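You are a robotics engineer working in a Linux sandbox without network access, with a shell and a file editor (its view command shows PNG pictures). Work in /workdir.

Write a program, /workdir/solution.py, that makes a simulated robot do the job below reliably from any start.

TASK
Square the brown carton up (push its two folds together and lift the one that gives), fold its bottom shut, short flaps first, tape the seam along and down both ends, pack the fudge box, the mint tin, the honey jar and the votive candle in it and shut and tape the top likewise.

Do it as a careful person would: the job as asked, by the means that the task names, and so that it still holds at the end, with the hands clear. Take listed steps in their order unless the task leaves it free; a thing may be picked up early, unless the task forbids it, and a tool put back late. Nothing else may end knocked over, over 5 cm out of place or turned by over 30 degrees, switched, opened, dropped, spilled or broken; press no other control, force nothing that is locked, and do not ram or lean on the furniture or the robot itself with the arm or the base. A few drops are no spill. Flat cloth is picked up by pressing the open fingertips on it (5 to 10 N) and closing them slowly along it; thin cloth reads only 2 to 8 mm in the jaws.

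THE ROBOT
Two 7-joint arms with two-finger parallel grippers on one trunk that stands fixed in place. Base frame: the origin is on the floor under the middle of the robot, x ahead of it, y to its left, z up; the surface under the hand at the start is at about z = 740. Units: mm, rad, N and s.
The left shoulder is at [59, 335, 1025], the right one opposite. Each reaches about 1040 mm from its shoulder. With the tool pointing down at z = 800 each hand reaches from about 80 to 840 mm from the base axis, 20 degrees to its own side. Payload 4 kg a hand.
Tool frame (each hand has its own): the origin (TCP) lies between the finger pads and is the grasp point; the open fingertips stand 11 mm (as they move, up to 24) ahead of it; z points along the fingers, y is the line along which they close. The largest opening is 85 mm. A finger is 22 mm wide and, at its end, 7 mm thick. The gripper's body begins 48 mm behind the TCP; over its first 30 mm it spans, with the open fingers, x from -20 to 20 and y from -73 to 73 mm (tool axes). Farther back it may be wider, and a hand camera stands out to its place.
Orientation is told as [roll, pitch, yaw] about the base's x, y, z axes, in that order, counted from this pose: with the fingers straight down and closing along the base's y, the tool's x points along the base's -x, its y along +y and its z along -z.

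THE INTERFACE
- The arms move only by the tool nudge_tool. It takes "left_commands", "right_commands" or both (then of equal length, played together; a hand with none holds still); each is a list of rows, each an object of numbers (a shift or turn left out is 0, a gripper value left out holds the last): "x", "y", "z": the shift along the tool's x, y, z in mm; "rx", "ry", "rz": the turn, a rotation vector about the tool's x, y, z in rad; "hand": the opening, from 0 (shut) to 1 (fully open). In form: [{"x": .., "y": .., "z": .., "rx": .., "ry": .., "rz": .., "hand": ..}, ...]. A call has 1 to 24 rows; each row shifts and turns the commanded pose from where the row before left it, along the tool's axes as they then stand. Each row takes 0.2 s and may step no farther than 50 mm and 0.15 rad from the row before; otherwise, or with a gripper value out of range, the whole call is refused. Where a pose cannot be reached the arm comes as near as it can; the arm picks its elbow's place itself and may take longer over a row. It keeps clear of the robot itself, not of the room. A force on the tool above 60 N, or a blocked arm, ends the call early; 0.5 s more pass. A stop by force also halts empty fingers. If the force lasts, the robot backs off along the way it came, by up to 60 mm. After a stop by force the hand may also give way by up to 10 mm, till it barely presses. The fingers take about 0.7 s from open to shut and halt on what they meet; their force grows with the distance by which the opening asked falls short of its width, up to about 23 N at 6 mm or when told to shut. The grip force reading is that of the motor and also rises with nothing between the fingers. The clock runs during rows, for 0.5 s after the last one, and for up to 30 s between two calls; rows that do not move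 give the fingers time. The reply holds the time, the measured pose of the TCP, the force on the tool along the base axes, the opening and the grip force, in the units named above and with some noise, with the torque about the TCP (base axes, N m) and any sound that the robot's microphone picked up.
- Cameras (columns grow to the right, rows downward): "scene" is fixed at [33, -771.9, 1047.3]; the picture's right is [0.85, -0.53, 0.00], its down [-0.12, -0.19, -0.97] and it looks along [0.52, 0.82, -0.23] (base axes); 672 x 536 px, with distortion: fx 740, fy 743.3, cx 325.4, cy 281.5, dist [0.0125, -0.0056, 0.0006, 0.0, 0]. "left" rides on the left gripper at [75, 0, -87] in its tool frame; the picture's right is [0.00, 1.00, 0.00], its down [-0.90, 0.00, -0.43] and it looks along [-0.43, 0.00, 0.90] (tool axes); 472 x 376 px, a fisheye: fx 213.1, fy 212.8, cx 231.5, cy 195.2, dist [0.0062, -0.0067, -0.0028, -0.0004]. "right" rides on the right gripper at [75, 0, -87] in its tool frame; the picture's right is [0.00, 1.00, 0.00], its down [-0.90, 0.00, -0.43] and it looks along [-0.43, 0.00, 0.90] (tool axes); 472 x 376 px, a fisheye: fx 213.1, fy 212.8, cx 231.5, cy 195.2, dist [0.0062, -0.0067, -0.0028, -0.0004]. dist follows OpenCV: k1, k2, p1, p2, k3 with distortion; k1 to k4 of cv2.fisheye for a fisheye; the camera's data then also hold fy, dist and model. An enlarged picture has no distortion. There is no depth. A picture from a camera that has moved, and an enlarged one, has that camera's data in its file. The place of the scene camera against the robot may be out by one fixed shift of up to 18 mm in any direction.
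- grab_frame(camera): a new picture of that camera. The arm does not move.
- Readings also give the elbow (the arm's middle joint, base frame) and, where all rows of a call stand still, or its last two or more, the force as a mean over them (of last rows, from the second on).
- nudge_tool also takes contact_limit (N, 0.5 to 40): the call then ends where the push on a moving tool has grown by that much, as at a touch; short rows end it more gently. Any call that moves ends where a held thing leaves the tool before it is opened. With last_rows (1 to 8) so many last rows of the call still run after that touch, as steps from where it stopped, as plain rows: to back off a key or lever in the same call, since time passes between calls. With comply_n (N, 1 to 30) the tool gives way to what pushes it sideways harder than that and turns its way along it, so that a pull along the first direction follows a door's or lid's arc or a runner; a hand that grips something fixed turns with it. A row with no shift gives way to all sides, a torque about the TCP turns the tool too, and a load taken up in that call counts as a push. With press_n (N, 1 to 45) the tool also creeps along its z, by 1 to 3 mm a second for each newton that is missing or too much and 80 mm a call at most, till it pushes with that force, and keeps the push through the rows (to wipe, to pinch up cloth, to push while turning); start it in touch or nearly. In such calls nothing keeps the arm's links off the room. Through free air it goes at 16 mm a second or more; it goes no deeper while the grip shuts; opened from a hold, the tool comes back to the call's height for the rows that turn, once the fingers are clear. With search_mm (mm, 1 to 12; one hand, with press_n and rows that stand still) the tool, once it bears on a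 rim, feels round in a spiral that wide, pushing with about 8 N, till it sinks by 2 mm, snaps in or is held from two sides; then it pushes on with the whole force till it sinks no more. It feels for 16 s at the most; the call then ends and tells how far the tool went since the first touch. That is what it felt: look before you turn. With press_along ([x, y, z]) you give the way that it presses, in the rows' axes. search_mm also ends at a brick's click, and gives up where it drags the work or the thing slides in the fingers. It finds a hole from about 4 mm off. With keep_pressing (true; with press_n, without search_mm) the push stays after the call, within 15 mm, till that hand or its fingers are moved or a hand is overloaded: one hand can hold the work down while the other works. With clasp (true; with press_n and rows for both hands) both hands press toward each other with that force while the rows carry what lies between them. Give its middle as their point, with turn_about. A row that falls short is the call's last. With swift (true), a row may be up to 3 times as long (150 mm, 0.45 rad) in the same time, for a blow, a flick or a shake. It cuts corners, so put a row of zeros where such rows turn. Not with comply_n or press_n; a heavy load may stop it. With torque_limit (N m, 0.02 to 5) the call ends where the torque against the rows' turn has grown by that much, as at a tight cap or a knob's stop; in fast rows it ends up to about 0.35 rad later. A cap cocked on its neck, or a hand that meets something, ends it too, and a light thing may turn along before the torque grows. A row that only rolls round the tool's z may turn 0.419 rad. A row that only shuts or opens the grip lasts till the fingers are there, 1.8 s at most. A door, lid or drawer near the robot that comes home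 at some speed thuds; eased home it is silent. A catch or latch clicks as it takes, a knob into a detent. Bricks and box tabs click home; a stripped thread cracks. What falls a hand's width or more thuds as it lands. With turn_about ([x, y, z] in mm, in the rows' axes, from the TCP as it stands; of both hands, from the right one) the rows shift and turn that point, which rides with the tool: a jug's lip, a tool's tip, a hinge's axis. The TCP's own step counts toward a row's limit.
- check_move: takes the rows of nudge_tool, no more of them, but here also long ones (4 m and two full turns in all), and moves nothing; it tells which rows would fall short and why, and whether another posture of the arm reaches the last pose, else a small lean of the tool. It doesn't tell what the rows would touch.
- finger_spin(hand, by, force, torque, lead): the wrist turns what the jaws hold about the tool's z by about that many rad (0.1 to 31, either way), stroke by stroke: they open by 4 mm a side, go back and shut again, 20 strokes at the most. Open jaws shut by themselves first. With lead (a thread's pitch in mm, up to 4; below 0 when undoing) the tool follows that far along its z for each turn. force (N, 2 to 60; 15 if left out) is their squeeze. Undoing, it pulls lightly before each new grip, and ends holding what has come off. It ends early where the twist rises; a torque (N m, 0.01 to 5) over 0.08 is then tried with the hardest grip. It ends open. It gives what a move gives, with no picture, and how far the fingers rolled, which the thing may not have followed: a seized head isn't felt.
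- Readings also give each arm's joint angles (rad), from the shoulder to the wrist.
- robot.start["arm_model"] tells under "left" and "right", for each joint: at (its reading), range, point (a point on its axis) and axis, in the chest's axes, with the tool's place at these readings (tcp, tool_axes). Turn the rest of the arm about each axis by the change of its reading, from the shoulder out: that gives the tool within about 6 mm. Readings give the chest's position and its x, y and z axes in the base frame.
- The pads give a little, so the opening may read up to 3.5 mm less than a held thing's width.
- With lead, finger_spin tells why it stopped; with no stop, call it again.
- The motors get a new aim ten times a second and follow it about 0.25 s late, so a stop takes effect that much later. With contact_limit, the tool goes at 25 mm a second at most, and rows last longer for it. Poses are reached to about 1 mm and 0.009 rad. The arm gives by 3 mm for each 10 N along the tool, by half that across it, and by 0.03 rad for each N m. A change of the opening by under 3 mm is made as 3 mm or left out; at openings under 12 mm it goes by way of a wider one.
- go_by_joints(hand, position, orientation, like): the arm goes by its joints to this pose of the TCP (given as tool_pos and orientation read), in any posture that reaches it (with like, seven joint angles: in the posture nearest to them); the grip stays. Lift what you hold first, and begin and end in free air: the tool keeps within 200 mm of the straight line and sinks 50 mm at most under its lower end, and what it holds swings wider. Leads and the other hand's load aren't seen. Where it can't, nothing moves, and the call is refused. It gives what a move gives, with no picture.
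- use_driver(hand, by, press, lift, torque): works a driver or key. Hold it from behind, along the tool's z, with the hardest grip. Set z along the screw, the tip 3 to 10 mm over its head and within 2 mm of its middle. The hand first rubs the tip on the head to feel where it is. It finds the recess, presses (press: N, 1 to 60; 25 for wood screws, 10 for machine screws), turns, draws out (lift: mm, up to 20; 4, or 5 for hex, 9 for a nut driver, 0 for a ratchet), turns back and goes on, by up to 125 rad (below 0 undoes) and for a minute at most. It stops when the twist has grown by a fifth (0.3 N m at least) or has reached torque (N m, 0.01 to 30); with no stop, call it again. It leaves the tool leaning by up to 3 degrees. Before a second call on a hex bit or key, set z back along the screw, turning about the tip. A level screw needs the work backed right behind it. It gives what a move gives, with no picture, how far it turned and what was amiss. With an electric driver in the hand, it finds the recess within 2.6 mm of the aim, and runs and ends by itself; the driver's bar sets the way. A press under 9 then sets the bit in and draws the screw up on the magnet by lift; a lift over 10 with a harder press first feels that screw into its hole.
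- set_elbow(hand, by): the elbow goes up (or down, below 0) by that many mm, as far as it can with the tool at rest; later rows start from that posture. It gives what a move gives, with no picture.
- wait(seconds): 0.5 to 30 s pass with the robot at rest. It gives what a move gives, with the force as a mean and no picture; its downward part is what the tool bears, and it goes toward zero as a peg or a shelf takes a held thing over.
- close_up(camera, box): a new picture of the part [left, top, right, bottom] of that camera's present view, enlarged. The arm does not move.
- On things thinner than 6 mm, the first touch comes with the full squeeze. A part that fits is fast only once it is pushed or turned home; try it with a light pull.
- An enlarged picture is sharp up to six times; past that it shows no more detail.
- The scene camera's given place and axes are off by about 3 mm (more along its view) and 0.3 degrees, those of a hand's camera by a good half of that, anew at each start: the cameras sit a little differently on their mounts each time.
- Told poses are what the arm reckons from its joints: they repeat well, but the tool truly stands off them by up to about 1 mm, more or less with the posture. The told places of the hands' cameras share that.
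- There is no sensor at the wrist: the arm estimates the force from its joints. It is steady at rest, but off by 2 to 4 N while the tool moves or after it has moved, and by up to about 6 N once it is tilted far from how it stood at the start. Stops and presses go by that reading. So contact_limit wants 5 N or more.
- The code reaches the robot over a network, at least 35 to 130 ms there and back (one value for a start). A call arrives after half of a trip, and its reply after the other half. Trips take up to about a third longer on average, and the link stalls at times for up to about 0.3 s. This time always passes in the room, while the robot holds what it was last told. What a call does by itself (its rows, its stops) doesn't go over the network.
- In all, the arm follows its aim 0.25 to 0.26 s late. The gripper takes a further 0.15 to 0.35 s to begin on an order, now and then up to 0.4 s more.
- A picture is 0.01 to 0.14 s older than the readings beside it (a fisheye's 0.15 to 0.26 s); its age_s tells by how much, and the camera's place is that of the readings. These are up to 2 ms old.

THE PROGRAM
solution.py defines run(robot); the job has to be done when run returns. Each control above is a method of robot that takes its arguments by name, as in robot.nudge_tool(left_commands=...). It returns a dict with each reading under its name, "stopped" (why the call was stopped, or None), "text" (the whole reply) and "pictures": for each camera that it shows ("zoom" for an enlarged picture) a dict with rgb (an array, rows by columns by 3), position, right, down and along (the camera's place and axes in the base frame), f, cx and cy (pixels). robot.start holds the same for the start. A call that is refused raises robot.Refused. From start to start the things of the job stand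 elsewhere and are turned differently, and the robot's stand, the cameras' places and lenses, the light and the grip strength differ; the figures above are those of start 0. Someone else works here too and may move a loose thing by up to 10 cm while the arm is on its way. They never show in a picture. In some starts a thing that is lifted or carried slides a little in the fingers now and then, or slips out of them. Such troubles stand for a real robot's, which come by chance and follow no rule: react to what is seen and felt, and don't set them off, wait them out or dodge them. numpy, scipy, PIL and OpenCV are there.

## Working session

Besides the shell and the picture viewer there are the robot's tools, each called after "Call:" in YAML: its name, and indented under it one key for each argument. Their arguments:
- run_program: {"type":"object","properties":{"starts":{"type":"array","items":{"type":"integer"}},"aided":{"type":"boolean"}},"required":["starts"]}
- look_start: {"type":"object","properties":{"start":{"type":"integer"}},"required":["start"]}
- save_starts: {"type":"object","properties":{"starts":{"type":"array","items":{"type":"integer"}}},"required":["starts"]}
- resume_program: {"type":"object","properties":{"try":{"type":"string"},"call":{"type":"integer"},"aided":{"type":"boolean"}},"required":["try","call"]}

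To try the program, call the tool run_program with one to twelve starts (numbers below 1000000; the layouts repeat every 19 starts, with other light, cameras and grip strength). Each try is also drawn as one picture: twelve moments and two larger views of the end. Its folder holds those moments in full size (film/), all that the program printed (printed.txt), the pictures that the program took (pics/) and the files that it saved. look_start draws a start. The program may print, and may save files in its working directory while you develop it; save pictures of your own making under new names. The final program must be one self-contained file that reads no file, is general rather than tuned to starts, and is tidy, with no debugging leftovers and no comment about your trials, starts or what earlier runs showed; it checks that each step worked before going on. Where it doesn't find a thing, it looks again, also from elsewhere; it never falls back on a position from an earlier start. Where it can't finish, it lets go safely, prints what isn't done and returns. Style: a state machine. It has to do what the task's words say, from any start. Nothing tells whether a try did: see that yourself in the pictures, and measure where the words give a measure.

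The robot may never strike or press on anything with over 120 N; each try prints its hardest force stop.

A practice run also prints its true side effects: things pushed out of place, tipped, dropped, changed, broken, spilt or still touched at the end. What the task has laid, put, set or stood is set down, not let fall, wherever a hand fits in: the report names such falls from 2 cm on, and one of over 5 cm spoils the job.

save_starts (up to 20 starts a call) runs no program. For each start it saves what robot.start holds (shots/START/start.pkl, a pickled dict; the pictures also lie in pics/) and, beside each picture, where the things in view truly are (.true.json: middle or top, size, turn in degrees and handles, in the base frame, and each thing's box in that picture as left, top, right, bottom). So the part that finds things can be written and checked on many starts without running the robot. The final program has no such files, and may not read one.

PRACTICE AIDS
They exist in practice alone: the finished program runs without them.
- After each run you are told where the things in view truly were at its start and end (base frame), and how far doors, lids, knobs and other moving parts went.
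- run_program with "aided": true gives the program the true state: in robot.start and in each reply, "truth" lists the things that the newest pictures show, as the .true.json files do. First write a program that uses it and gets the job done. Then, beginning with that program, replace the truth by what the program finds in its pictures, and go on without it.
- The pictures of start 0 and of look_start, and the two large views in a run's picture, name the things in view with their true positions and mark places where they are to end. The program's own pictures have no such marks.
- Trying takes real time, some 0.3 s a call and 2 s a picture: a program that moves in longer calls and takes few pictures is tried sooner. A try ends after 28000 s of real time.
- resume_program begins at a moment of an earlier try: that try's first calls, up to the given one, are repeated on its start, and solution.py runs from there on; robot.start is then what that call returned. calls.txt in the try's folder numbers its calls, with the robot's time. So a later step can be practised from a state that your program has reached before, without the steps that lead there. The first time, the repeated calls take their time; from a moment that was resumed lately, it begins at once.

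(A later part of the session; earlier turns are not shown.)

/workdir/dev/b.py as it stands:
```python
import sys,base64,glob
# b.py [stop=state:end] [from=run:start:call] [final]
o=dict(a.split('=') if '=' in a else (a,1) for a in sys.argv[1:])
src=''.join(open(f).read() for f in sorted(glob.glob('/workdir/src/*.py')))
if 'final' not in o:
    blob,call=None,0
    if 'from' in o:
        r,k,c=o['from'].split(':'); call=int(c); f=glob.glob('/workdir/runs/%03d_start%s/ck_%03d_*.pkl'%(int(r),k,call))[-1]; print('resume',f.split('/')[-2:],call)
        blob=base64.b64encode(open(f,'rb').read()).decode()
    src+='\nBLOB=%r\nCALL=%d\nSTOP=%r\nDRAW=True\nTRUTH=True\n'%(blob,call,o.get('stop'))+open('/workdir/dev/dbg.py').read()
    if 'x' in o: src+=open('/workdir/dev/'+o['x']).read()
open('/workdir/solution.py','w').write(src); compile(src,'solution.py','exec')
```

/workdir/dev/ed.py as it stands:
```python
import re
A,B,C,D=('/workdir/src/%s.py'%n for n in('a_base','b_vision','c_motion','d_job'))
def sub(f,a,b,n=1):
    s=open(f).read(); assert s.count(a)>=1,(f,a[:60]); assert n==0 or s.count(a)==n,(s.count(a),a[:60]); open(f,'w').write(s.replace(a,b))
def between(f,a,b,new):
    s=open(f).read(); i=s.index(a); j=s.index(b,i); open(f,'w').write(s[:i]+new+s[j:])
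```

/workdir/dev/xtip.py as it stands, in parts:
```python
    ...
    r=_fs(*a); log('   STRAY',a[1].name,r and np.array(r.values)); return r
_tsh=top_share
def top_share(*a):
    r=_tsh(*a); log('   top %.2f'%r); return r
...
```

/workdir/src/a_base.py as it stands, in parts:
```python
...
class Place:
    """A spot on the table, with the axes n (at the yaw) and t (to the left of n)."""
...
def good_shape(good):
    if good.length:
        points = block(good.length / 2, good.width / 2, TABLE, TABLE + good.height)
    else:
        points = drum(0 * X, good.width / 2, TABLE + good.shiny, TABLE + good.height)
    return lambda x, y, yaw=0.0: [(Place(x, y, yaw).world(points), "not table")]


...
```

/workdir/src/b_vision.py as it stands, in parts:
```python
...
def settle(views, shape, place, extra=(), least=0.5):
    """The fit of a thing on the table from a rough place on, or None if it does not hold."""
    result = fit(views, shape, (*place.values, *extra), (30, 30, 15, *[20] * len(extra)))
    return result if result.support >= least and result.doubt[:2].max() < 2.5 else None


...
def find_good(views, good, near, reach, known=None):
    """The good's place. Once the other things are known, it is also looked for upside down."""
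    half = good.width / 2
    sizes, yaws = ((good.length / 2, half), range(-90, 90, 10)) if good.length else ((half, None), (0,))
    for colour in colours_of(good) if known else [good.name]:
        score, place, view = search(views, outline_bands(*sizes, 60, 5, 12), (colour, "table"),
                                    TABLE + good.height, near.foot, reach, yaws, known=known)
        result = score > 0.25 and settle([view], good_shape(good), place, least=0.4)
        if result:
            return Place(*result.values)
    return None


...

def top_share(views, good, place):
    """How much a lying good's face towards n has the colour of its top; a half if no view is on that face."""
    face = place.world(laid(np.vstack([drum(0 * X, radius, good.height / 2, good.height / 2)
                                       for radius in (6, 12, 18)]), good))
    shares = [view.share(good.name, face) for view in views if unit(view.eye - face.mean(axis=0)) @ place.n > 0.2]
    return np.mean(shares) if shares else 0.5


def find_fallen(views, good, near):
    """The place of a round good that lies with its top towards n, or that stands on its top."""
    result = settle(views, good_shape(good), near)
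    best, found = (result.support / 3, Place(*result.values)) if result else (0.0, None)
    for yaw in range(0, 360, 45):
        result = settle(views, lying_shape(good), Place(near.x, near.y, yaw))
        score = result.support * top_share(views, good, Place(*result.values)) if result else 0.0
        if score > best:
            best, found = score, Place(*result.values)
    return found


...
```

View /workdir/pics/m.png

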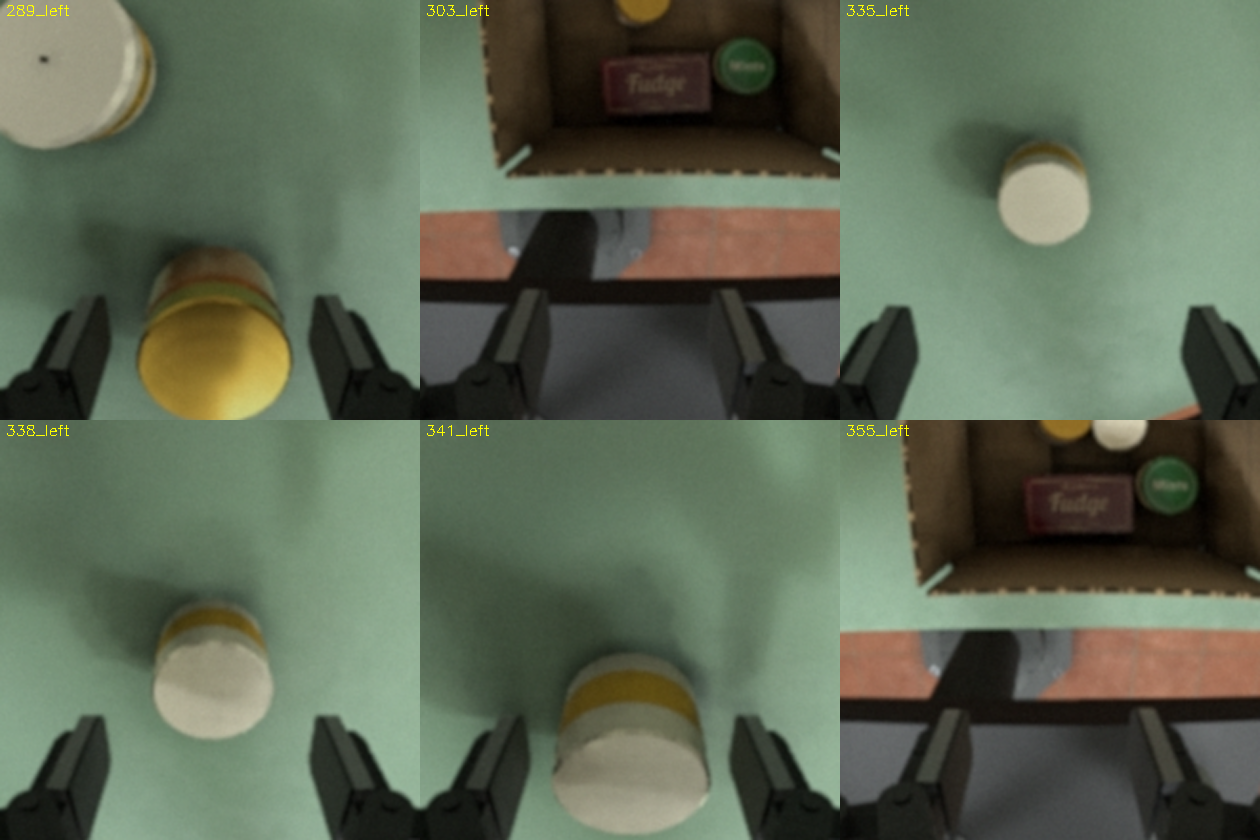

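```bash
cd /workdir/dev; grep -E "TIP|STRAY|FALLEN|PLAN|top |STATE pack|STATE seek|STATE right|STATE drag|SETBACK|fit good|fit lying|ROOM|pic|MOVED" ../runs/091_start155/log.txt | sed -n 28,140p | cut -c1-110 | grep -v PLAN; cat ../runs/091_start155/printed.txt
```

```text
   fit good_shape [379.4 245.2  -4.3] s1.00 d [ 0.4  0.3 11. ]
   TIP honey jar turned left [379.4 245.2] top towards -180
   TIPPED
   ROOM honey jar left 330 48.7 [379.4 245.2  -4.3]
 #259 pic left 
SETBACK Setback('the honey jar is not where it was')
STATE pack top call 263 carton [ 445.3 -197.4   -0.2] station [ 440. -200.    0.]
STATE seek_good top call 263 carton [ 445.3 -197.4   -0.2] station [ 440. -200.    0.]
 #266 pic left 
 #267 pic right 
   fit good_shape [624.4  65.9  -1.5] s0.99 d [ 0.4  0.4 11. ]
 #270 pic left 
 #271 pic right 
   fit good_shape [386.4 246.7   4.7] s0.76 d [ 0.5  0.9 13.4]
 #274 pic left 
 #275 pic right 
   fit good_shape [624.4  65.9   0.4] s0.97 d [ 0.4  0.5 10.3]
 #278 pic left 
 #279 pic right 
   fit good_shape [ 529.7 -395.6    1. ] s0.00 d [30. 30. 15.]
   fit good_shape [385.7 248.1   4. ] s0.81 d [ 0.5  0.8 12. ]
 #282 pic left 
 #283 pic right 
   fit good_shape [623.4  72.7  -2.6] s0.90 d [ 0.8  1.7 13.3]
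   fit good_shape [ 744.2 -301.4   -5.2] s0.56 d [ 1.6  1.3 14.2]
STATE pack top call 283 carton [ 445.3 -197.4   -0.2] station [ 440. -200.    0.]
   ROOM honey jar left 270 48.7 [623.4  72.7  -2.6]
 #288 pic left 
SETBACK Setback('the honey jar is not where it was')
STATE pack top call 292 carton [ 445.3 -197.4   -0.2] station [ 440. -200.    0.]
STATE seek_good top call 292 carton [ 445.3 -197.4   -0.2] station [ 440. -200.    0.]
 #295 pic left 
 #296 pic right 
   fit good_shape [624.2  66.2   0.1] s1.00 d [ 0.4  0.4 10.7]
 #299 pic left 
 #300 pic right 
   fit good_shape [386.1 246.2  -8.4] s0.81 d [ 0.4  0.9 12.5]
 #303 pic left 
 #304 pic right 
   fit good_shape [623.9  66.    2.5] s0.99 d [ 0.4  0.5 10.5]
 #307 pic left 
 #308 pic right 
   fit good_shape [ 510.9 -364.3    1.8] s0.12 d [ 2.9  1.9 14.5]
   fit good_shape [385.2 248.1   1.5] s0.79 d [ 0.5  0.9 12.2]
 #311 pic left 
 #312 pic right 
   fit good_shape [623.8  72.7  -1.9] s0.93 d [ 0.7  1.7 13.2]
   fit good_shape [ 744.4 -300.6    1.7] s0.52 d [ 1.6  1.4 13.9]
STATE pack top call 312 carton [ 445.3 -197.4   -0.2] station [ 440. -200.    0.]
   ROOM honey jar left 30 48.7 [623.8  72.7  -1.9]
 #317 pic left 
SETBACK Setback('the honey jar is not where it was')
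STATE pack top call 321 carton [ 445.3 -197.4   -0.2] station [ 440. -200.    0.]
STATE seek_good top call 321 carton [ 445.3 -197.4   -0.2] station [ 440. -200.    0.]
 #324 pic left 
 #325 pic right 
   fit good_shape [624.   66.1   3.2] s1.00 d [ 0.4  0.4 10.3]
 #328 pic left 
 #329 pic right 
   fit good_shape [386.6 246.4   2.8] s0.65 d [ 0.5  0.9 13.3]
 #332 pic left 
 #333 pic right 
   fit good_shape [624.2  66.1  -1.8] s0.94 d [ 0.4  0.5 10. ]
 #336 pic left 
 #337 pic right 
   fit good_shape [ 535.1 -403.9   -0.3] s0.00 d [30. 30. 15.]
   fit good_shape [385.7 248.2  -0.7] s0.74 d [ 0.5  1.  12.3]
 #340 pic left 
 #341 pic right 
   fit good_shape [ 613.7 -457.1   -2.5] s0.22 d [ 1.5  2.2 14.3]
   fit good_shape [623.4  66.9  -0.4] s1.00 d [ 0.4  0.4 10.4]
 #344 pic right 
 #346 pic right 
   STRAY honey jar [377.  249.6   0. ]
STATE right_good top call 346 carton [ 443.2 -199.4   -0.6] station [ 440. -200.    0.]
 #352 pic left 
 #355 pic left 
 #358 pic left 
 #361 pic left 
   fit good_shape [382.4 245.2 -12.1] s0.48 d [ 0.3  0.4 10.2]
   fit lying_shape [381.7 245.4  -2. ] s0.96 d [0.3 0.2 1. ]
   top 0.02
   fit lying_shape [381.6 245.4   5.4] s0.85 d [0.3 0.3 1.1]
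   top 0.06
   fit lying_shape [380.9 245.5  84.8] s0.43 d [0.4 0.3 1.3]
   fit lying_shape [381.6 245.5 174. ] s0.88 d [0.3 0.3 1.1]
   top 0.35
   fit lying_shape [381.7 245.4 178. ] s0.96 d [0.3 0.2 1. ]
   top 0.35
   fit lying_shape [381.6 245.4 185.4] s0.85 d [0.3 0.3 1.1]
   top 0.49
   fit lying_shape [380.9 245.5 264.8] s0.43 d [0.4 0.3 1.3]
   fit lying_shape [381.6 245.5 354. ] s0.88 d [0.3 0.3 1.1]
   top 0.02
   FALLEN honey jar [381.6 245.4 185.4]
STATE pack top call 384 carton [ 443.2 -199.4   -0.6] station [ 440. -200.    0.]
   ROOM honey jar left 345 48.7 [370. 300.  90.]
 #389 pic left 
   fit good_shape [373.9 302.   -5.6] s1.00 d [ 0.4  0.3 10.9]
 #392 pic left 
   fit good_shape [373.  302.1  -2.3] s0.97 d [ 0.5  0.3 11.2]
 #395 pic left 
   fit good_shape [374.1 301.6 -12.1] s1.00 d [ 0.7  0.4 11.7]
 #401 pic left 
 #409 pic left 
STATE pack top call 409 carton [ 449.1 -196.6   -1.4] station [ 440. -200.    0.]
 #414 pic left 
   fit good_shape [622.7  62.6   0.1] s0.97 d [ 0.4  0.5 11.3]
pack (top): the honey jar is not where it was
pack (top): the honey jar is not where it was
pack (top): the honey jar is not where it was
Not done: fold the top shut, tape the top
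```

```bash
cd /workdir/dev; cat > e93.py <<'EOF'
from ed import *
sub(B,'''        result = score > 0.25 and settle([view], good_shape(good), place, least=0.4)
''','''        result = score > 0.25 and settle([view], good_shape(good), place, least=0.62)
''')
sub(B,'''        score = result.support * top_share(views, good, Place(*result.values)) if result else 0.0
''','''        score = result.support * top_likeness(views, good, Place(*result.values)) if result else 0.0
''')
sub(B,'''def top_share(views, good, place):
    """How much a lying good's face towards n has the colour of its top; a half if no view is on that face."""''',
'''def top_likeness(views, good, place):
    """How well a lying good's face towards n has the colour of its top; a half if no view is on that face."""''')
sub(B,'''    return np.mean(shares) if shares else 0.5
''','''    return min(1.0, 4 * np.mean(shares)) if shares else 0.5
''')
EOF
python3 e93.py; sed -i 's/top_share/top_likeness/g' xtip.py; python3 b.py stop=fold_short:top x=xtip.py
```

```text
(no output)
```

Call:
run_program:
  starts: [157,159,160,162,166,156,158,161,163,164]

```text
start 157: the program ran to its end; ended at 619 s after 350 calls; force stops 0; side effects: none; picture: runs/093_start157/film.png
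truly, at the start (base frame, mm): brown carton middle [417.0, -267.0, 742.0], turned -86.0 degrees; fudge box middle [464.0, -42.0, 755.0], turned 66.0 degrees; brown carton inside top [372.0, -270.0, 818.0], turned -86.0 degrees; mint tin middle [452.0, 122.0, 752.0], turned -136.0 degrees; honey jar middle [294.0, -90.0, 761.0], turned 102.0 degrees; votive candle middle [295.0, 16.0, 759.0], turned 15.0 degrees; green tape gun middle [454.0, -636.0, 769.0], turned 5.0 degrees; brown carton right top flap middle [514.0, -446.0, 744.0], turned to -0.0 degrees (shut 90.0, open 0.0); brown carton right wall middle [430.0, -452.0, 744.0], turned to 2.0 degrees (shut 90.0, open 0.0); brown carton back top flap middle [516.0, -411.0, 751.0], turned to 0.0 degrees (shut 90.0, open 0.0); brown carton back wall middle [427.0, -417.0, 751.0], turned to 178.0 degrees (shut 90.0, open 0.0); brown carton right bottom flap middle [345.0, -458.0, 744.0], turned to -0.0 degrees (shut 90.0, open 0.0); brown carton back bottom flap middle [339.0, -423.0, 751.0], turned to 0.0 degrees (shut 90.0, open 0.0); brown carton left wall middle [414.0, -232.0, 748.0], turned to 2.0 degrees (shut 90.0, open 0.0); brown carton left bottom flap middle [329.0, -238.0, 748.0], turned to 0.0 degrees (shut 90.0, open 0.0); brown carton left top flap middle [499.0, -226.0, 748.0], turned to 0.0 degrees (shut 90.0, open 0.0)
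truly, at the end (base frame, mm): brown carton middle [550.0, -273.0, 792.0], turned -101.0 degrees; fudge box middle [445.0, -242.0, 761.0], turned 78.0 degrees; mint tin middle [442.0, 129.0, 766.0], turned -30.0 degrees; honey jar middle [298.0, -92.0, 761.0], turned 101.0 degrees; votive candle middle [295.0, 16.0, 759.0], turned 15.0 degrees; brown carton back top flap middle [399.0, -250.0, 881.0], turned to 1.1 degrees (shut 90.0, open 0.0); brown carton left top flap middle [495.0, -152.0, 877.0], turned to 0.0 degrees (shut 90.0, open 0.0); brown carton back wall middle [398.0, -250.0, 792.0], turned to 92.6 degrees (shut 90.0, open 0.0); brown carton left wall middle [495.0, -152.0, 792.0], turned to 87.4 degrees (shut 90.0, open 0.0); brown carton left bottom flap middle [490.0, -189.0, 746.0], turned to 89.9 degrees (shut 90.0, open 0.0); brown carton back bottom flap middle [436.0, -257.0, 742.0], turned to 90.2 degrees (shut 90.0, open 0.0); brown carton front top flap middle [550.0, -273.0, 881.0], turned to 0.1 degrees (shut 90.0, open 0.0); brown carton right top flap middle [453.0, -371.0, 877.0], turned to -0.0 degrees (shut 90.0, open 0.0); mirror drum middle [325.0, 745.0, 800.0], turned -90.0 degrees; brown carton front bottom flap middle [513.0, -266.0, 742.0], turned to 90.3 degrees (shut 90.0, open 0.0); brown carton right wall middle [452.0, -371.0, 792.0], turned to 87.4 degrees (shut 90.0, open 0.0)
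truly, parts that move: brown carton right top flap turns from 90 (shut) to 0 (open) degrees: -0 at the start, -0 to -0 on the way, -0 at the end; brown carton right wall turns from 90 (shut) to 0 (open) degrees: 2 at the start, 2 to 135 on the way, 87.4 at the end; brown carton back top flap turns from 90 (shut) to 0 (open) degrees: 0 at the start, -0.1 to 1.7 on the way, 1.1 at the end; brown carton back wall turns from 90 (shut) to 0 (open) degrees: 178 at the start, 45 to 178 on the way, 92.6 at the end; brown carton right bottom flap turns from 90 (shut) to 0 (open) degrees: -0 at the start, -0 to 151 on the way, 90 at the end; brown carton back bottom flap turns from 90 (shut) to 0 (open) degrees: 0 at the start, 0 to 90.3 on the way, 90.2 at the end; brown carton left wall turns from 90 (shut) to 0 (open) degrees: 2 at the start, 2 to 135 on the way, 87.4 at the end; brown carton left bottom flap turns from 90 (shut) to 0 (open) degrees: 0 at the start, 0 to 152.8 on the way, 89.9 at the end
pack (top): the mint tin is not where it was
pack (top): the mint tin is not where it was
pack (top): the mint tin is not where it was
pack (top): the mint tin is not where it was
pack (top): the mint tin is not where it was
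pack (top): the mint tin is not where it was
pack (top): the mint tin is not where it was
pack (top): the mint tin is not where it was
pack (top): the mint tin is not where it was
Not done: pack the mint tin, pack the honey jar, pack the votive candle, fold the top shut, tape the top

start 159: the program ran to its end; ended at 915 s after 525 calls; force stops 0; side effects: none; picture: runs/093_start159/film.png
truly, at the start (base frame, mm): brown carton middle [502.0, -146.0, 742.0], turned -113.0 degrees; fudge box middle [540.0, 170.0, 755.0], turned 110.0 degrees; brown carton inside top [461.0, -129.0, 818.0], turned -113.0 degrees; mint tin middle [455.0, 71.0, 752.0], turned -73.0 degrees; honey jar middle [565.0, 45.0, 761.0], turned 3.0 degrees; votive candle middle [656.0, 103.0, 759.0], turned 38.0 degrees; brown carton back wall middle [444.0, -284.0, 751.0], turned to 178.0 degrees (shut 90.0, open 0.0); brown carton back top flap middle [525.0, -319.0, 751.0], turned to 0.0 degrees (shut 90.0, open 0.0); brown carton back bottom flap middle [362.0, -249.0, 751.0], turned to 0.0 degrees (shut 90.0, open 0.0); brown carton right bottom flap middle [352.0, -283.0, 744.0], turned to -0.0 degrees (shut 90.0, open 0.0); brown carton front top flap middle [584.0, -181.0, 742.0], turned to 0.0 degrees (shut 90.0, open 0.0); brown carton left wall middle [516.0, -114.0, 748.0], turned to 2.0 degrees (shut 90.0, open 0.0); brown carton front bottom flap middle [421.0, -111.0, 742.0], turned to 0.0 degrees (shut 90.0, open 0.0); brown carton left top flap middle [594.0, -147.0, 748.0], turned to 0.0 degrees (shut 90.0, open 0.0); brown carton left bottom flap middle [438.0, -81.0, 748.0], turned to 0.0 degrees (shut 90.0, open 0.0)
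truly, at the end (base frame, mm): brown carton middle [524.0, -196.0, 792.0], turned -91.0 degrees; fudge box middle [412.0, -184.0, 761.0], turned 91.0 degrees; brown carton inside top [447.0, -196.0, 748.0], turned -91.0 degrees; mint tin middle [431.0, -261.0, 773.0], turned 167.0 degrees; honey jar middle [488.0, -174.0, 767.0], turned -31.0 degrees; votive candle middle [485.0, -219.0, 766.0], turned 88.0 degrees; brown carton back top flap middle [371.0, -201.0, 881.0], turned to 1.3 degrees (shut 90.0, open 0.0); brown carton left top flap middle [448.0, -87.0, 877.0], turned to -0.0 degrees (shut 90.0, open 0.0); brown carton front top flap middle [523.0, -196.0, 881.0], turned to 0.6 degrees (shut 90.0, open 0.0); brown carton right top flap middle [446.0, -311.0, 877.0], turned to 0.0 degrees (shut 90.0, open 0.0); brown carton back wall middle [370.0, -201.0, 792.0], turned to 92.6 degrees (shut 90.0, open 0.0); brown carton left wall middle [448.0, -87.0, 792.0], turned to 87.4 degrees (shut 90.0, open 0.0); brown carton right wall middle [446.0, -311.0, 792.0], turned to 87.4 degrees (shut 90.0, open 0.0); brown carton back bottom flap middle [408.0, -202.0, 742.0], turned to 90.2 degrees (shut 90.0, open 0.0); brown carton left bottom flap middle [449.0, -125.0, 746.0], turned to 89.9 degrees (shut 90.0, open 0.0); brown carton right bottom flap middle [445.0, -273.0, 746.0], turned to 89.9 degrees (shut 90.0, open 0.0)
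truly, parts that move: brown carton back wall turns from 90 (shut) to 0 (open) degrees: 178 at the start, 45 to 178 on the way, 92.6 at the end; brown carton back top flap turns from 90 (shut) to 0 (open) degrees: 0 at the start, 0 to 1.4 on the way, 1.3 at the end; brown carton back bottom flap turns from 90 (shut) to 0 (open) degrees: 0 at the start, 0 to 90.4 on the way, 90.2 at the end; brown carton right bottom flap turns from 90 (shut) to 0 (open) degrees: -0 at the start, -0 to 152.9 on the way, 89.9 at the end; brown carton front top flap turns from 90 (shut) to 0 (open) degrees: 0 at the start, 0 to 1.6 on the way, 0.6 at the end; brown carton left wall turns from 90 (shut) to 0 (open) degrees: 2 at the start, 2 to 135 on the way, 87.4 at the end; brown carton front bottom flap turns from 90 (shut) to 0 (open) degrees: 0 at the start, 0 to 90.4 on the way, 90.2 at the end; brown carton left top flap turns from 90 (shut) to 0 (open) degrees: 0 at the start, 0 to 0 on the way, -0 at the end
pack (top): the mint tin is not where it was
pack (top): the mint tin is not where it was
pack (top): the mint tin is not where it was
pack (top): the mint tin is not where it was
pack (top): the fingers did not shut on the votive candle
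pack (top): the fingers did not shut on the votive candle
pack (top): the fingers did not shut on the votive candle
Not done: fold the top shut, tape the top

start 160: the program ran to its end; ended at 756 s after 429 calls; force stops 0; side effects: none; picture: runs/093_start160/film.png
truly, at the start (base frame, mm): brown carton middle [385.0, -75.0, 742.0], turned -90.0 degrees; fudge box middle [570.0, 153.0, 755.0], turned -160.0 degrees; brown carton inside top [340.0, -75.0, 818.0], turned -90.0 degrees; mint tin middle [381.0, 174.0, 752.0], turned -168.0 degrees; honey jar middle [494.0, 275.0, 761.0], turned 158.0 degrees; votive candle middle [243.0, 197.0, 759.0], turned -108.0 degrees; brown carton left top flap middle [470.0, -40.0, 748.0], turned to 0.0 degrees (shut 90.0, open 0.0); brown carton front top flap middle [474.0, -75.0, 742.0], turned to 0.0 degrees (shut 90.0, open 0.0); brown carton left wall middle [385.0, -40.0, 748.0], turned to 2.0 degrees (shut 90.0, open 0.0); brown carton back top flap middle [474.0, -225.0, 751.0], turned to 0.0 degrees (shut 90.0, open 0.0); brown carton back wall middle [385.0, -225.0, 751.0], turned to 178.0 degrees (shut 90.0, open 0.0); brown carton left bottom flap middle [300.0, -40.0, 748.0], turned to 0.0 degrees (shut 90.0, open 0.0); brown carton front bottom flap middle [296.0, -75.0, 742.0], turned to 0.0 degrees (shut 90.0, open 0.0); brown carton back bottom flap middle [296.0, -225.0, 751.0], turned to 0.0 degrees (shut 90.0, open 0.0); leaflet middle [729.0, -150.0, 873.0], turned -90.0 degrees
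truly, at the end (base frame, mm): brown carton middle [514.0, -195.0, 792.0], turned -89.0 degrees; fudge box middle [406.0, -182.0, 761.0], turned 91.0 degrees; brown carton inside top [437.0, -196.0, 748.0], turned -89.0 degrees; mint tin middle [420.0, -262.0, 773.0], turned 148.0 degrees; honey jar middle [494.0, 275.0, 761.0], turned 158.0 degrees; votive candle middle [229.0, 198.0, 759.0], turned -111.0 degrees; brown carton left top flap middle [435.0, -87.0, 877.0], turned to 0.0 degrees (shut 90.0, open 0.0); brown carton left wall middle [435.0, -87.0, 792.0], turned to 87.4 degrees (shut 90.0, open 0.0); brown carton back top flap middle [361.0, -204.0, 881.0], turned to 0.9 degrees (shut 90.0, open 0.0); brown carton left bottom flap middle [438.0, -126.0, 746.0], turned to 89.9 degrees (shut 90.0, open 0.0)
truly, parts that move: brown carton left top flap turns from 90 (shut) to 0 (open) degrees: 0 at the start, 0 to 0 on the way, 0 at the end; brown carton front top flap turns from 90 (shut) to 0 (open) degrees: 0 at the start, 0 to 1.3 on the way, 0.4 at the end; brown carton left wall turns from 90 (shut) to 0 (open) degrees: 2 at the start, 2 to 135 on the way, 87.4 at the end; brown carton back top flap turns from 90 (shut) to 0 (open) degrees: 0 at the start, 0 to 1.6 on the way, 0.9 at the end; brown carton back wall turns from 90 (shut) to 0 (open) degrees: 178 at the start, 45 to 178 on the way, 92.6 at the end; brown carton left bottom flap turns from 90 (shut) to 0 (open) degrees: 0 at the start, 0 to 152.3 on the way, 89.9 at the end; brown carton front bottom flap turns from 90 (shut) to 0 (open) degrees: 0 at the start, 0 to 90.4 on the way, 90.2 at the end; brown carton back bottom flap turns from 90 (shut) to 0 (open) degrees: 0 at the start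, 0 to 90.3 on the way, 90.2 at the end
pack (top): the mint tin is not seen in the carton
pack (top): the mint tin is not where it was
pack (top): the mint tin cannot be grasped where it lies
pack (top): the mint tin is not where it was
pack (top): the mint tin cannot be grasped where it lies
pack (top): the mint tin is not where it was
pack (top): the mint tin cannot be grasped where it lies
pack (top): the mint tin is not where it was
pack (top): the mint tin cannot be grasped where it lies
Not done: pack the mint tin, pack the honey jar, pack the votive candle, fold the top shut, tape the top

start 162: the program ran to its end; ended at 760 s after 454 calls; force stops 0; side effects: none; picture: runs/093_start162/film.png
truly, at the start (base frame, mm): brown carton middle [494.0, -64.0, 742.0], turned -96.0 degrees; fudge box middle [671.0, 163.0, 755.0], turned -94.0 degrees; brown carton inside top [450.0, -59.0, 818.0], turned -96.0 degrees; mint tin middle [508.0, 191.0, 752.0], turned 98.0 degrees; honey jar middle [660.0, 296.0, 761.0], turned 48.0 degrees; votive candle middle [502.0, 307.0, 759.0], turned 74.0 degrees; brown carton back wall middle [478.0, -213.0, 751.0], turned to 178.0 degrees (shut 90.0, open 0.0); brown carton back top flap middle [566.0, -222.0, 751.0], turned to 0.0 degrees (shut 90.0, open 0.0); brown carton front top flap middle [582.0, -73.0, 742.0], turned to 0.0 degrees (shut 90.0, open 0.0); brown carton left wall middle [498.0, -29.0, 748.0], turned to 2.0 degrees (shut 90.0, open 0.0); brown carton left top flap middle [582.0, -38.0, 748.0], turned to 0.0 degrees (shut 90.0, open 0.0); brown carton back bottom flap middle [390.0, -204.0, 751.0], turned to 0.0 degrees (shut 90.0, open 0.0); brown carton front bottom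 flap middle [406.0, -55.0, 742.0], turned to 0.0 degrees (shut 90.0, open 0.0); brown carton left bottom flap middle [413.0, -20.0, 748.0], turned to 0.0 degrees (shut 90.0, open 0.0); brown carton right bottom flap middle [390.0, -239.0, 744.0], turned to -0.0 degrees (shut 90.0, open 0.0); green tape gun middle [573.0, -411.0, 769.0], turned -6.0 degrees
truly, at the end (base frame, mm): brown carton middle [512.0, -184.0, 792.0], turned -90.0 degrees; fudge box middle [404.0, -175.0, 761.0], turned -91.0 degrees; brown carton inside top [435.0, -185.0, 748.0], turned -90.0 degrees; mint tin middle [504.0, 188.0, 766.0], turned -128.0 degrees; honey jar middle [660.0, 296.0, 761.0], turned 48.0 degrees; votive candle middle [502.0, 307.0, 759.0], turned 74.0 degrees; leaflet middle [858.0, 0.0, 873.0], turned -89.0 degrees; brown carton front top flap middle [512.0, -184.0, 881.0], turned to 0.4 degrees (shut 90.0, open 0.0); green tape gun middle [574.0, -412.0, 769.0], turned -6.0 degrees; brown carton right top flap middle [436.0, -300.0, 877.0], turned to 0.0 degrees (shut 90.0, open 0.0); brown carton left top flap middle [434.0, -76.0, 877.0], turned to 0.0 degrees (shut 90.0, open 0.0); brown carton front bottom flap middle [474.0, -185.0, 742.0], turned to 90.2 degrees (shut 90.0, open 0.0); brown carton right wall middle [436.0, -300.0, 792.0], turned to 87.4 degrees (shut 90.0, open 0.0); brown carton left wall middle [434.0, -76.0, 792.0], turned to 87.4 degrees (shut 90.0, open 0.0); brown carton right bottom flap middle [434.0, -262.0, 746.0], turned to 89.9 degrees (shut 90.0, open 0.0); brown carton left bottom flap middle [436.0, -114.0, 746.0], turned to 89.9 degrees (shut 90.0, open 0.0)
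truly, parts that move: brown carton back wall turns from 90 (shut) to 0 (open) degrees: 178 at the start, 45 to 178 on the way, 92.6 at the end; brown carton back top flap turns from 90 (shut) to 0 (open) degrees: 0 at the start, 0 to 2.2 on the way, 0.6 at the end; brown carton front top flap turns from 90 (shut) to 0 (open) degrees: 0 at the start, 0 to 1.5 on the way, 0.4 at the end; brown carton left wall turns from 90 (shut) to 0 (open) degrees: 2 at the start, 2 to 135 on the way, 87.4 at the end; brown carton left top flap turns from 90 (shut) to 0 (open) degrees: 0 at the start, 0 to 0 on the way, 0 at the end; brown carton back bottom flap turns from 90 (shut) to 0 (open) degrees: 0 at the start, 0 to 90.4 on the way, 90.2 at the end; brown carton front bottom flap turns from 90 (shut) to 0 (open) degrees: 0 at the start, 0 to 90.4 on the way, 90.2 at the end; brown carton left bottom flap turns from 90 (shut) to 0 (open) degrees: 0 at the start, 0 to 150.5 on the way, 89.9 at the end
pack (top): the mint tin is not where it was
pack (top): the mint tin is not where it was
pack (top): the mint tin is not where it was
pack (top): the mint tin is not where it was
pack (top): the mint tin is not where it was
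pack (top): the mint tin is not where it was
pack (top): the mint tin is not where it was
pack (top): the mint tin is not where it was
pack (top): the mint tin is not where it was
Not done: pack the mint tin, pack the honey jar, pack the votive candle, fold the top shut, tape the top

start 166: the program ran to its end; ended at 700 s after 440 calls; force stops 0; side effects: none; picture: runs/093_start166/film.png
truly, at the start (base frame, mm): brown carton middle [324.0, -94.0, 742.0], turned -72.0 degrees; fudge box middle [590.0, 67.0, 755.0], turned 159.0 degrees; brown carton inside top [281.0, -107.0, 818.0], turned -72.0 degrees; mint tin middle [319.0, 152.0, 752.0], turned 27.0 degrees; honey jar middle [421.0, 112.0, 761.0], turned -176.0 degrees; votive candle middle [372.0, 280.0, 759.0], turned -97.0 degrees; leaflet middle [670.0, -221.0, 873.0], turned -87.0 degrees; brown carton back top flap middle [454.0, -209.0, 751.0], turned to 0.0 degrees (shut 90.0, open 0.0); brown carton back wall middle [370.0, -236.0, 751.0], turned to 178.0 degrees (shut 90.0, open 0.0); brown carton front top flap middle [408.0, -66.0, 742.0], turned to 0.0 degrees (shut 90.0, open 0.0); brown carton left top flap middle [394.0, -34.0, 748.0], turned to 0.0 degrees (shut 90.0, open 0.0); brown carton left wall middle [313.0, -60.0, 748.0], turned to 2.0 degrees (shut 90.0, open 0.0); brown carton back bottom flap middle [285.0, -263.0, 751.0], turned to 0.0 degrees (shut 90.0, open 0.0); brown carton front bottom flap middle [239.0, -121.0, 742.0], turned to 0.0 degrees (shut 90.0, open 0.0); brown carton left bottom flap middle [232.0, -86.0, 748.0], turned to 0.0 degrees (shut 90.0, open 0.0); marker pen middle [820.0, 300.0, 749.0], turned -58.0 degrees
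truly, at the end (base frame, mm): brown carton middle [469.0, -207.0, 792.0], turned -90.0 degrees; fudge box middle [363.0, -197.0, 761.0], turned 91.0 degrees; mint tin middle [320.0, 150.0, 766.0], turned -27.0 degrees; honey jar middle [421.0, 112.0, 761.0], turned -176.0 degrees; votive candle middle [372.0, 280.0, 759.0], turned -97.0 degrees; brown carton right top flap middle [392.0, -322.0, 877.0], turned to -0.0 degrees (shut 90.0, open 0.0); green tape gun middle [418.0, -566.0, 769.0], turned -6.0 degrees; brown carton right wall middle [392.0, -322.0, 792.0], turned to 87.4 degrees (shut 90.0, open 0.0); brown carton back top flap middle [316.0, -213.0, 881.0], turned to 1.3 degrees (shut 90.0, open 0.0); brown carton left top flap middle [393.0, -98.0, 877.0], turned to 0.0 degrees (shut 90.0, open 0.0); brown carton front top flap middle [469.0, -207.0, 881.0], turned to 0.0 degrees (shut 90.0, open 0.0); brown carton left wall middle [393.0, -98.0, 792.0], turned to 87.4 degrees (shut 90.0, open 0.0)
truly, parts that move: brown carton back top flap turns from 90 (shut) to 0 (open) degrees: 0 at the start, 0 to 1.9 on the way, 1.3 at the end; brown carton back wall turns from 90 (shut) to 0 (open) degrees: 178 at the start, 45 to 178 on the way, 92.6 at the end; brown carton front top flap turns from 90 (shut) to 0 (open) degrees: 0 at the start, -0.1 to 0.9 on the way, 0 at the end; brown carton left top flap turns from 90 (shut) to 0 (open) degrees: 0 at the start, 0 to 0 on the way, 0 at the end; brown carton left wall turns from 90 (shut) to 0 (open) degrees: 2 at the start, 2 to 135 on the way, 87.4 at the end; brown carton back bottom flap turns from 90 (shut) to 0 (open) degrees: 0 at the start, 0 to 90.4 on the way, 90.2 at the end; brown carton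 front bottom flap turns from 90 (shut) to 0 (open) degrees: 0 at the start, 0 to 90.4 on the way, 90.3 at the end; brown carton left bottom flap turns from 90 (shut) to 0 (open) degrees: 0 at the start, 0 to 152.6 on the way, 90 at the end
pack (top): the mint tin is not where it was
pack (top): the mint tin is not where it was
pack (top): the mint tin is not where it was
pack (top): the mint tin is not where it was
pack (top): the mint tin is not where it was
pack (top): the mint tin is not where it was
pack (top): the mint tin is not where it was
pack (top): the mint tin is not seen twice in one place
pack (top): the mint tin is not where it was
Not done: pack the mint tin, pack the honey jar, pack the votive candle, fold the top shut, tape the top

start 156: the program ran to its end; ended at 1694 s after 1069 calls; force stops 0; side effects: none; picture: runs/093_start156/film.png
truly, at the start (base frame, mm): brown carton middle [374.0, -35.0, 742.0], turned -92.0 degrees; fudge box middle [603.0, 212.0, 755.0], turned 156.0 degrees; brown carton inside top [330.0, -33.0, 818.0], turned -92.0 degrees; mint tin middle [361.0, 170.0, 752.0], turned -12.0 degrees; honey jar middle [269.0, 194.0, 761.0], turned -107.0 degrees; votive candle middle [381.0, 281.0, 759.0], turned 18.0 degrees; leaflet middle [671.0, -88.0, 873.0], turned -92.0 degrees; brown carton back top flap middle [458.0, -188.0, 751.0], turned to 0.0 degrees (shut 90.0, open 0.0); brown carton front top flap middle [463.0, -38.0, 742.0], turned to 0.0 degrees (shut 90.0, open 0.0); brown carton left top flap middle [460.0, -3.0, 748.0], turned to 0.0 degrees (shut 90.0, open 0.0); brown carton back wall middle [369.0, -185.0, 751.0], turned to 178.0 degrees (shut 90.0, open 0.0); brown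 carton left wall middle [375.0, 0.0, 748.0], turned to 2.0 degrees (shut 90.0, open 0.0); brown carton back bottom flap middle [281.0, -182.0, 751.0], turned to 0.0 degrees (shut 90.0, open 0.0); brown carton front bottom flap middle [286.0, -32.0, 742.0], turned to 0.0 degrees (shut 90.0, open 0.0); brown carton left bottom flap middle [291.0, 3.0, 748.0], turned to 0.0 degrees (shut 90.0, open 0.0); green tape gun middle [415.0, -397.0, 769.0], turned -4.0 degrees
truly, at the end (base frame, mm): brown carton middle [465.0, -155.0, 792.0], turned -90.0 degrees; fudge box middle [351.0, -146.0, 761.0], turned 92.0 degrees; brown carton inside top [388.0, -155.0, 748.0], turned -90.0 degrees; mint tin middle [370.0, -223.0, 760.0], turned 81.0 degrees; honey jar middle [427.0, -133.0, 767.0], turned 106.0 degrees; votive candle middle [420.0, -177.0, 767.0], turned 141.0 degrees; brown carton right top flap middle [389.0, -270.0, 877.0], turned to 0.1 degrees (shut 90.0, open 0.0); green tape gun middle [419.0, -397.0, 769.0], turned -4.0 degrees; brown carton front top flap middle [464.0, -155.0, 881.0], turned to 0.5 degrees (shut 90.0, open 0.0); brown carton right wall middle [388.0, -270.0, 792.0], turned to 87.5 degrees (shut 90.0, open 0.0); brown carton back top flap middle [312.0, -162.0, 881.0], turned to 0.7 degrees (shut 90.0, open 0.0); brown carton right bottom flap middle [387.0, -232.0, 746.0], turned to 89.9 degrees (shut 90.0, open 0.0); brown carton front bottom flap middle [426.0, -155.0, 742.0], turned to 90.2 degrees (shut 90.0, open 0.0); brown carton back wall middle [311.0, -162.0, 792.0], turned to 92.5 degrees (shut 90.0, open 0.0); brown carton left top flap middle [387.0, -46.0, 877.0], turned to 0.0 degrees (shut 90.0, open 0.0); brown carton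 back bottom flap middle [349.0, -162.0, 742.0], turned to 90.2 degrees (shut 90.0, open 0.0)
truly, parts that move: brown carton back top flap turns from 90 (shut) to 0 (open) degrees: 0 at the start, 0 to 1.9 on the way, 0.7 at the end; brown carton front top flap turns from 90 (shut) to 0 (open) degrees: 0 at the start, 0 to 1.3 on the way, 0.5 at the end; brown carton left top flap turns from 90 (shut) to 0 (open) degrees: 0 at the start, 0 to 0 on the way, 0 at the end; brown carton back wall turns from 90 (shut) to 0 (open) degrees: 178 at the start, 45 to 178 on the way, 92.5 at the end; brown carton left wall turns from 90 (shut) to 0 (open) degrees: 2 at the start, 2 to 135 on the way, 87.5 at the end; brown carton back bottom flap turns from 90 (shut) to 0 (open) degrees: 0 at the start, 0 to 90.4 on the way, 90.2 at the end; brown carton front bottom flap turns from 90 (shut) to 0 (open) degrees: 0 at the start, 0 to 90.3 on the way, 90.2 at the end; brown carton left bottom flap turns from 90 (shut) to 0 (open) degrees: 0 at the start, 0 to 151.8 on the way, 89.9 at the end
pack (top): the mint tin is not where it was
pack (top): the fingers did not shut on the mint tin
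pack (top): the mint tin is not where it was
pack (top): the honey jar is not where it was
pack (top): left hand out of reach, approached as far as the arm can: row 2 (row 2: joint 1 at its end (1 is at the shoulder); short by 15.0 mm and 0.035 rad)
pack (top): the fingers did not shut on the votive candle
pack (top): the fingers did not shut on the votive candle
pack (top): the fingers did not shut on the votive candle
pack (top): the votive candle is not where it was
pack (top): the fingers did not shut on the votive candle
pack (top): the votive candle is not seen in the carton
right_good (top): the fallen votive candle is not seen from nearby
right_good (top): the fallen votive candle is not seen from nearby
right_good (top): the fallen votive candle is not seen from nearby
right_good (top): the fallen votive candle is not seen from nearby
right_good (top): the fallen votive candle is not seen from nearby
right_good (top): the fallen votive candle is not seen from nearby
right_good (top): the fallen votive candle is not seen from nearby
right_good (top): the fallen votive candle is not seen from nearby
right_good (top): the fallen votive candle is not seen from nearby
Not done: pack the votive candle, fold the top shut, tape the top

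start 158: the program ran to its end; ended at 630 s after 342 calls; force stops 0; side effects: none; picture: runs/093_start158/film.png
truly, at the start (base frame, mm): brown carton middle [435.0, -125.0, 742.0], turned -90.0 degrees; fudge box middle [465.0, 105.0, 755.0], turned -112.0 degrees; brown carton inside top [390.0, -125.0, 818.0], turned -90.0 degrees; mint tin middle [608.0, -8.0, 752.0], turned -43.0 degrees; honey jar middle [637.0, 164.0, 761.0], turned -59.0 degrees; votive candle middle [367.0, 227.0, 759.0], turned -26.0 degrees; brown carton back top flap middle [524.0, -275.0, 751.0], turned to 0.0 degrees (shut 90.0, open 0.0); brown carton back wall middle [435.0, -275.0, 751.0], turned to 178.0 degrees (shut 90.0, open 0.0); brown carton right top flap middle [520.0, -310.0, 744.0], turned to -0.0 degrees (shut 90.0, open 0.0); brown carton right wall middle [435.0, -310.0, 744.0], turned to 2.0 degrees (shut 90.0, open 0.0); brown carton back bottom flap middle [346.0, -275.0, 751.0], turned to 0.0 degrees (shut 90.0, open 0.0); brown carton front top flap middle [524.0, -125.0, 742.0], turned to 0.0 degrees (shut 90.0, open 0.0); brown carton right bottom flap middle [350.0, -310.0, 744.0], turned to -0.0 degrees (shut 90.0, open 0.0); brown carton left top flap middle [520.0, -90.0, 748.0], turned to 0.0 degrees (shut 90.0, open 0.0); brown carton left wall middle [435.0, -90.0, 748.0], turned to 2.0 degrees (shut 90.0, open 0.0); brown carton front bottom flap middle [346.0, -125.0, 742.0], turned to 0.0 degrees (shut 90.0, open 0.0)
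truly, at the end (base frame, mm): brown carton middle [519.0, -196.0, 792.0], turned -91.0 degrees; fudge box middle [414.0, -183.0, 761.0], turned 89.0 degrees; mint tin middle [618.0, -1.0, 765.0], turned -149.0 degrees; honey jar middle [637.0, 164.0, 761.0], turned -59.0 degrees; votive candle middle [367.0, 227.0, 759.0], turned -26.0 degrees; brown carton left top flap middle [443.0, -87.0, 877.0], turned to 0.0 degrees (shut 90.0, open 0.0); brown carton front top flap middle [520.0, -196.0, 881.0], turned to -0.3 degrees (shut 90.0, open 0.0); brown carton left wall middle [443.0, -87.0, 792.0], turned to 87.4 degrees (shut 90.0, open 0.0); leaflet middle [780.0, -200.0, 873.0], turned -90.0 degrees; brown carton back top flap middle [367.0, -202.0, 881.0], turned to 1.2 degrees (shut 90.0, open 0.0); brown carton front bottom flap middle [481.0, -196.0, 742.0], turned to 90.3 degrees (shut 90.0, open 0.0); brown carton right top flap middle [442.0, -311.0, 877.0], turned to -0.0 degrees (shut 90.0, open 0.0); brown carton back wall middle [366.0, -202.0, 792.0], turned to 92.6 degrees (shut 90.0, open 0.0); brown carton back bottom flap middle [404.0, -202.0, 742.0], turned to 90.3 degrees (shut 90.0, open 0.0); brown carton right bottom flap middle [440.0, -273.0, 746.0], turned to 90.0 degrees (shut 90.0, open 0.0); brown carton right wall middle [442.0, -311.0, 792.0], turned to 87.4 degrees (shut 90.0, open 0.0)
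truly, parts that move: brown carton back top flap turns from 90 (shut) to 0 (open) degrees: 0 at the start, 0 to 2.3 on the way, 1.2 at the end; brown carton back wall turns from 90 (shut) to 0 (open) degrees: 178 at the start, 45 to 178 on the way, 92.6 at the end; brown carton right top flap turns from 90 (shut) to 0 (open) degrees: -0 at the start, -0 to -0 on the way, -0 at the end; brown carton right wall turns from 90 (shut) to 0 (open) degrees: 2 at the start, 2 to 135 on the way, 87.4 at the end; brown carton back bottom flap turns from 90 (shut) to 0 (open) degrees: 0 at the start, 0 to 90.4 on the way, 90.3 at the end; brown carton front top flap turns from 90 (shut) to 0 (open) degrees: 0 at the start, -0.3 to 1 on the way, -0.3 at the end; brown carton right bottom flap turns from 90 (shut) to 0 (open) degrees: -0 at the start, -0 to 152.9 on the way, 90 at the end; brown carton left top flap turns from 90 (shut) to 0 (open) degrees: 0 at the start, 0 to 0 on the way, 0 at the end
pack (top): the mint tin is not where it was
pack (top): the mint tin is not where it was
pack (top): the mint tin is not where it was
pack (top): the mint tin is not where it was
pack (top): the mint tin is not where it was
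pack (top): the mint tin is not where it was
pack (top): the mint tin is not where it was
pack (top): the mint tin is not where it was
pack (top): the mint tin is not where it was
Not done: pack the mint tin, pack the honey jar, pack the votive candle, fold the top shut, tape the top

start 161: the program ran to its end; ended at 664 s after 367 calls; force stops 0; side effects: none; picture: runs/093_start161/film.png
truly, at the start (base frame, mm): brown carton middle [566.0, 84.0, 742.0], turned -95.0 degrees; fudge box middle [519.0, 400.0, 755.0], turned -129.0 degrees; brown carton inside top [522.0, 87.0, 818.0], turned -95.0 degrees; mint tin middle [371.0, 146.0, 752.0], turned 138.0 degrees; honey jar middle [661.0, 245.0, 761.0], turned 72.0 degrees; votive candle middle [583.0, 252.0, 759.0], turned 179.0 degrees; brown carton back bottom flap middle [465.0, -58.0, 751.0], turned to 0.0 degrees (shut 90.0, open 0.0); brown carton right bottom flap middle [466.0, -94.0, 744.0], turned to -0.0 degrees (shut 90.0, open 0.0); brown carton back wall middle [554.0, -66.0, 751.0], turned to 178.0 degrees (shut 90.0, open 0.0); brown carton front bottom flap middle [478.0, 91.0, 742.0], turned to 0.0 degrees (shut 90.0, open 0.0); brown carton back top flap middle [642.0, -73.0, 751.0], turned to 0.0 degrees (shut 90.0, open 0.0); brown carton left bottom flap middle [484.0, 126.0, 748.0], turned to 0.0 degrees (shut 90.0, open 0.0); brown carton left wall middle [569.0, 119.0, 748.0], turned to 2.0 degrees (shut 90.0, open 0.0); brown carton front top flap middle [655.0, 76.0, 742.0], turned to 0.0 degrees (shut 90.0, open 0.0); brown carton left top flap middle [654.0, 112.0, 748.0], turned to 0.0 degrees (shut 90.0, open 0.0); leaflet middle [809.0, -126.0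, 873.0], turned -90.0 degrees
truly, at the end (base frame, mm): brown carton middle [503.0, -165.0, 792.0], turned -90.0 degrees; fudge box middle [396.0, -156.0, 761.0], turned 88.0 degrees; mint tin middle [373.0, 146.0, 765.0], turned 105.0 degrees; honey jar middle [661.0, 245.0, 761.0], turned 72.0 degrees; votive candle middle [583.0, 252.0, 759.0], turned 179.0 degrees; leaflet middle [809.0, -126.0, 873.0], turned -90.0 degrees; brown carton front top flap middle [503.0, -165.0, 881.0], turned to 0.4 degrees (shut 90.0, open 0.0); brown carton left top flap middle [426.0, -57.0, 877.0], turned to 0.0 degrees (shut 90.0, open 0.0); brown carton right top flap middle [428.0, -281.0, 877.0], turned to -0.0 degrees (shut 90.0, open 0.0); brown carton left wall middle [426.0, -57.0, 792.0], turned to 87.5 degrees (shut 90.0, open 0.0); brown carton left bottom flap middle [428.0, -95.0, 746.0], turned to 89.9 degrees (shut 90.0, open 0.0); brown carton front bottom flap middle [465.0, -165.0, 742.0], turned to 90.2 degrees (shut 90.0, open 0.0); brown carton right wall middle [427.0, -281.0, 792.0], turned to 87.5 degrees (shut 90.0, open 0.0); green tape gun middle [526.0, -408.0, 769.0], turned 24.0 degrees; brown carton back top flap middle [351.0, -173.0, 881.0], turned to 1.2 degrees (shut 90.0, open 0.0)
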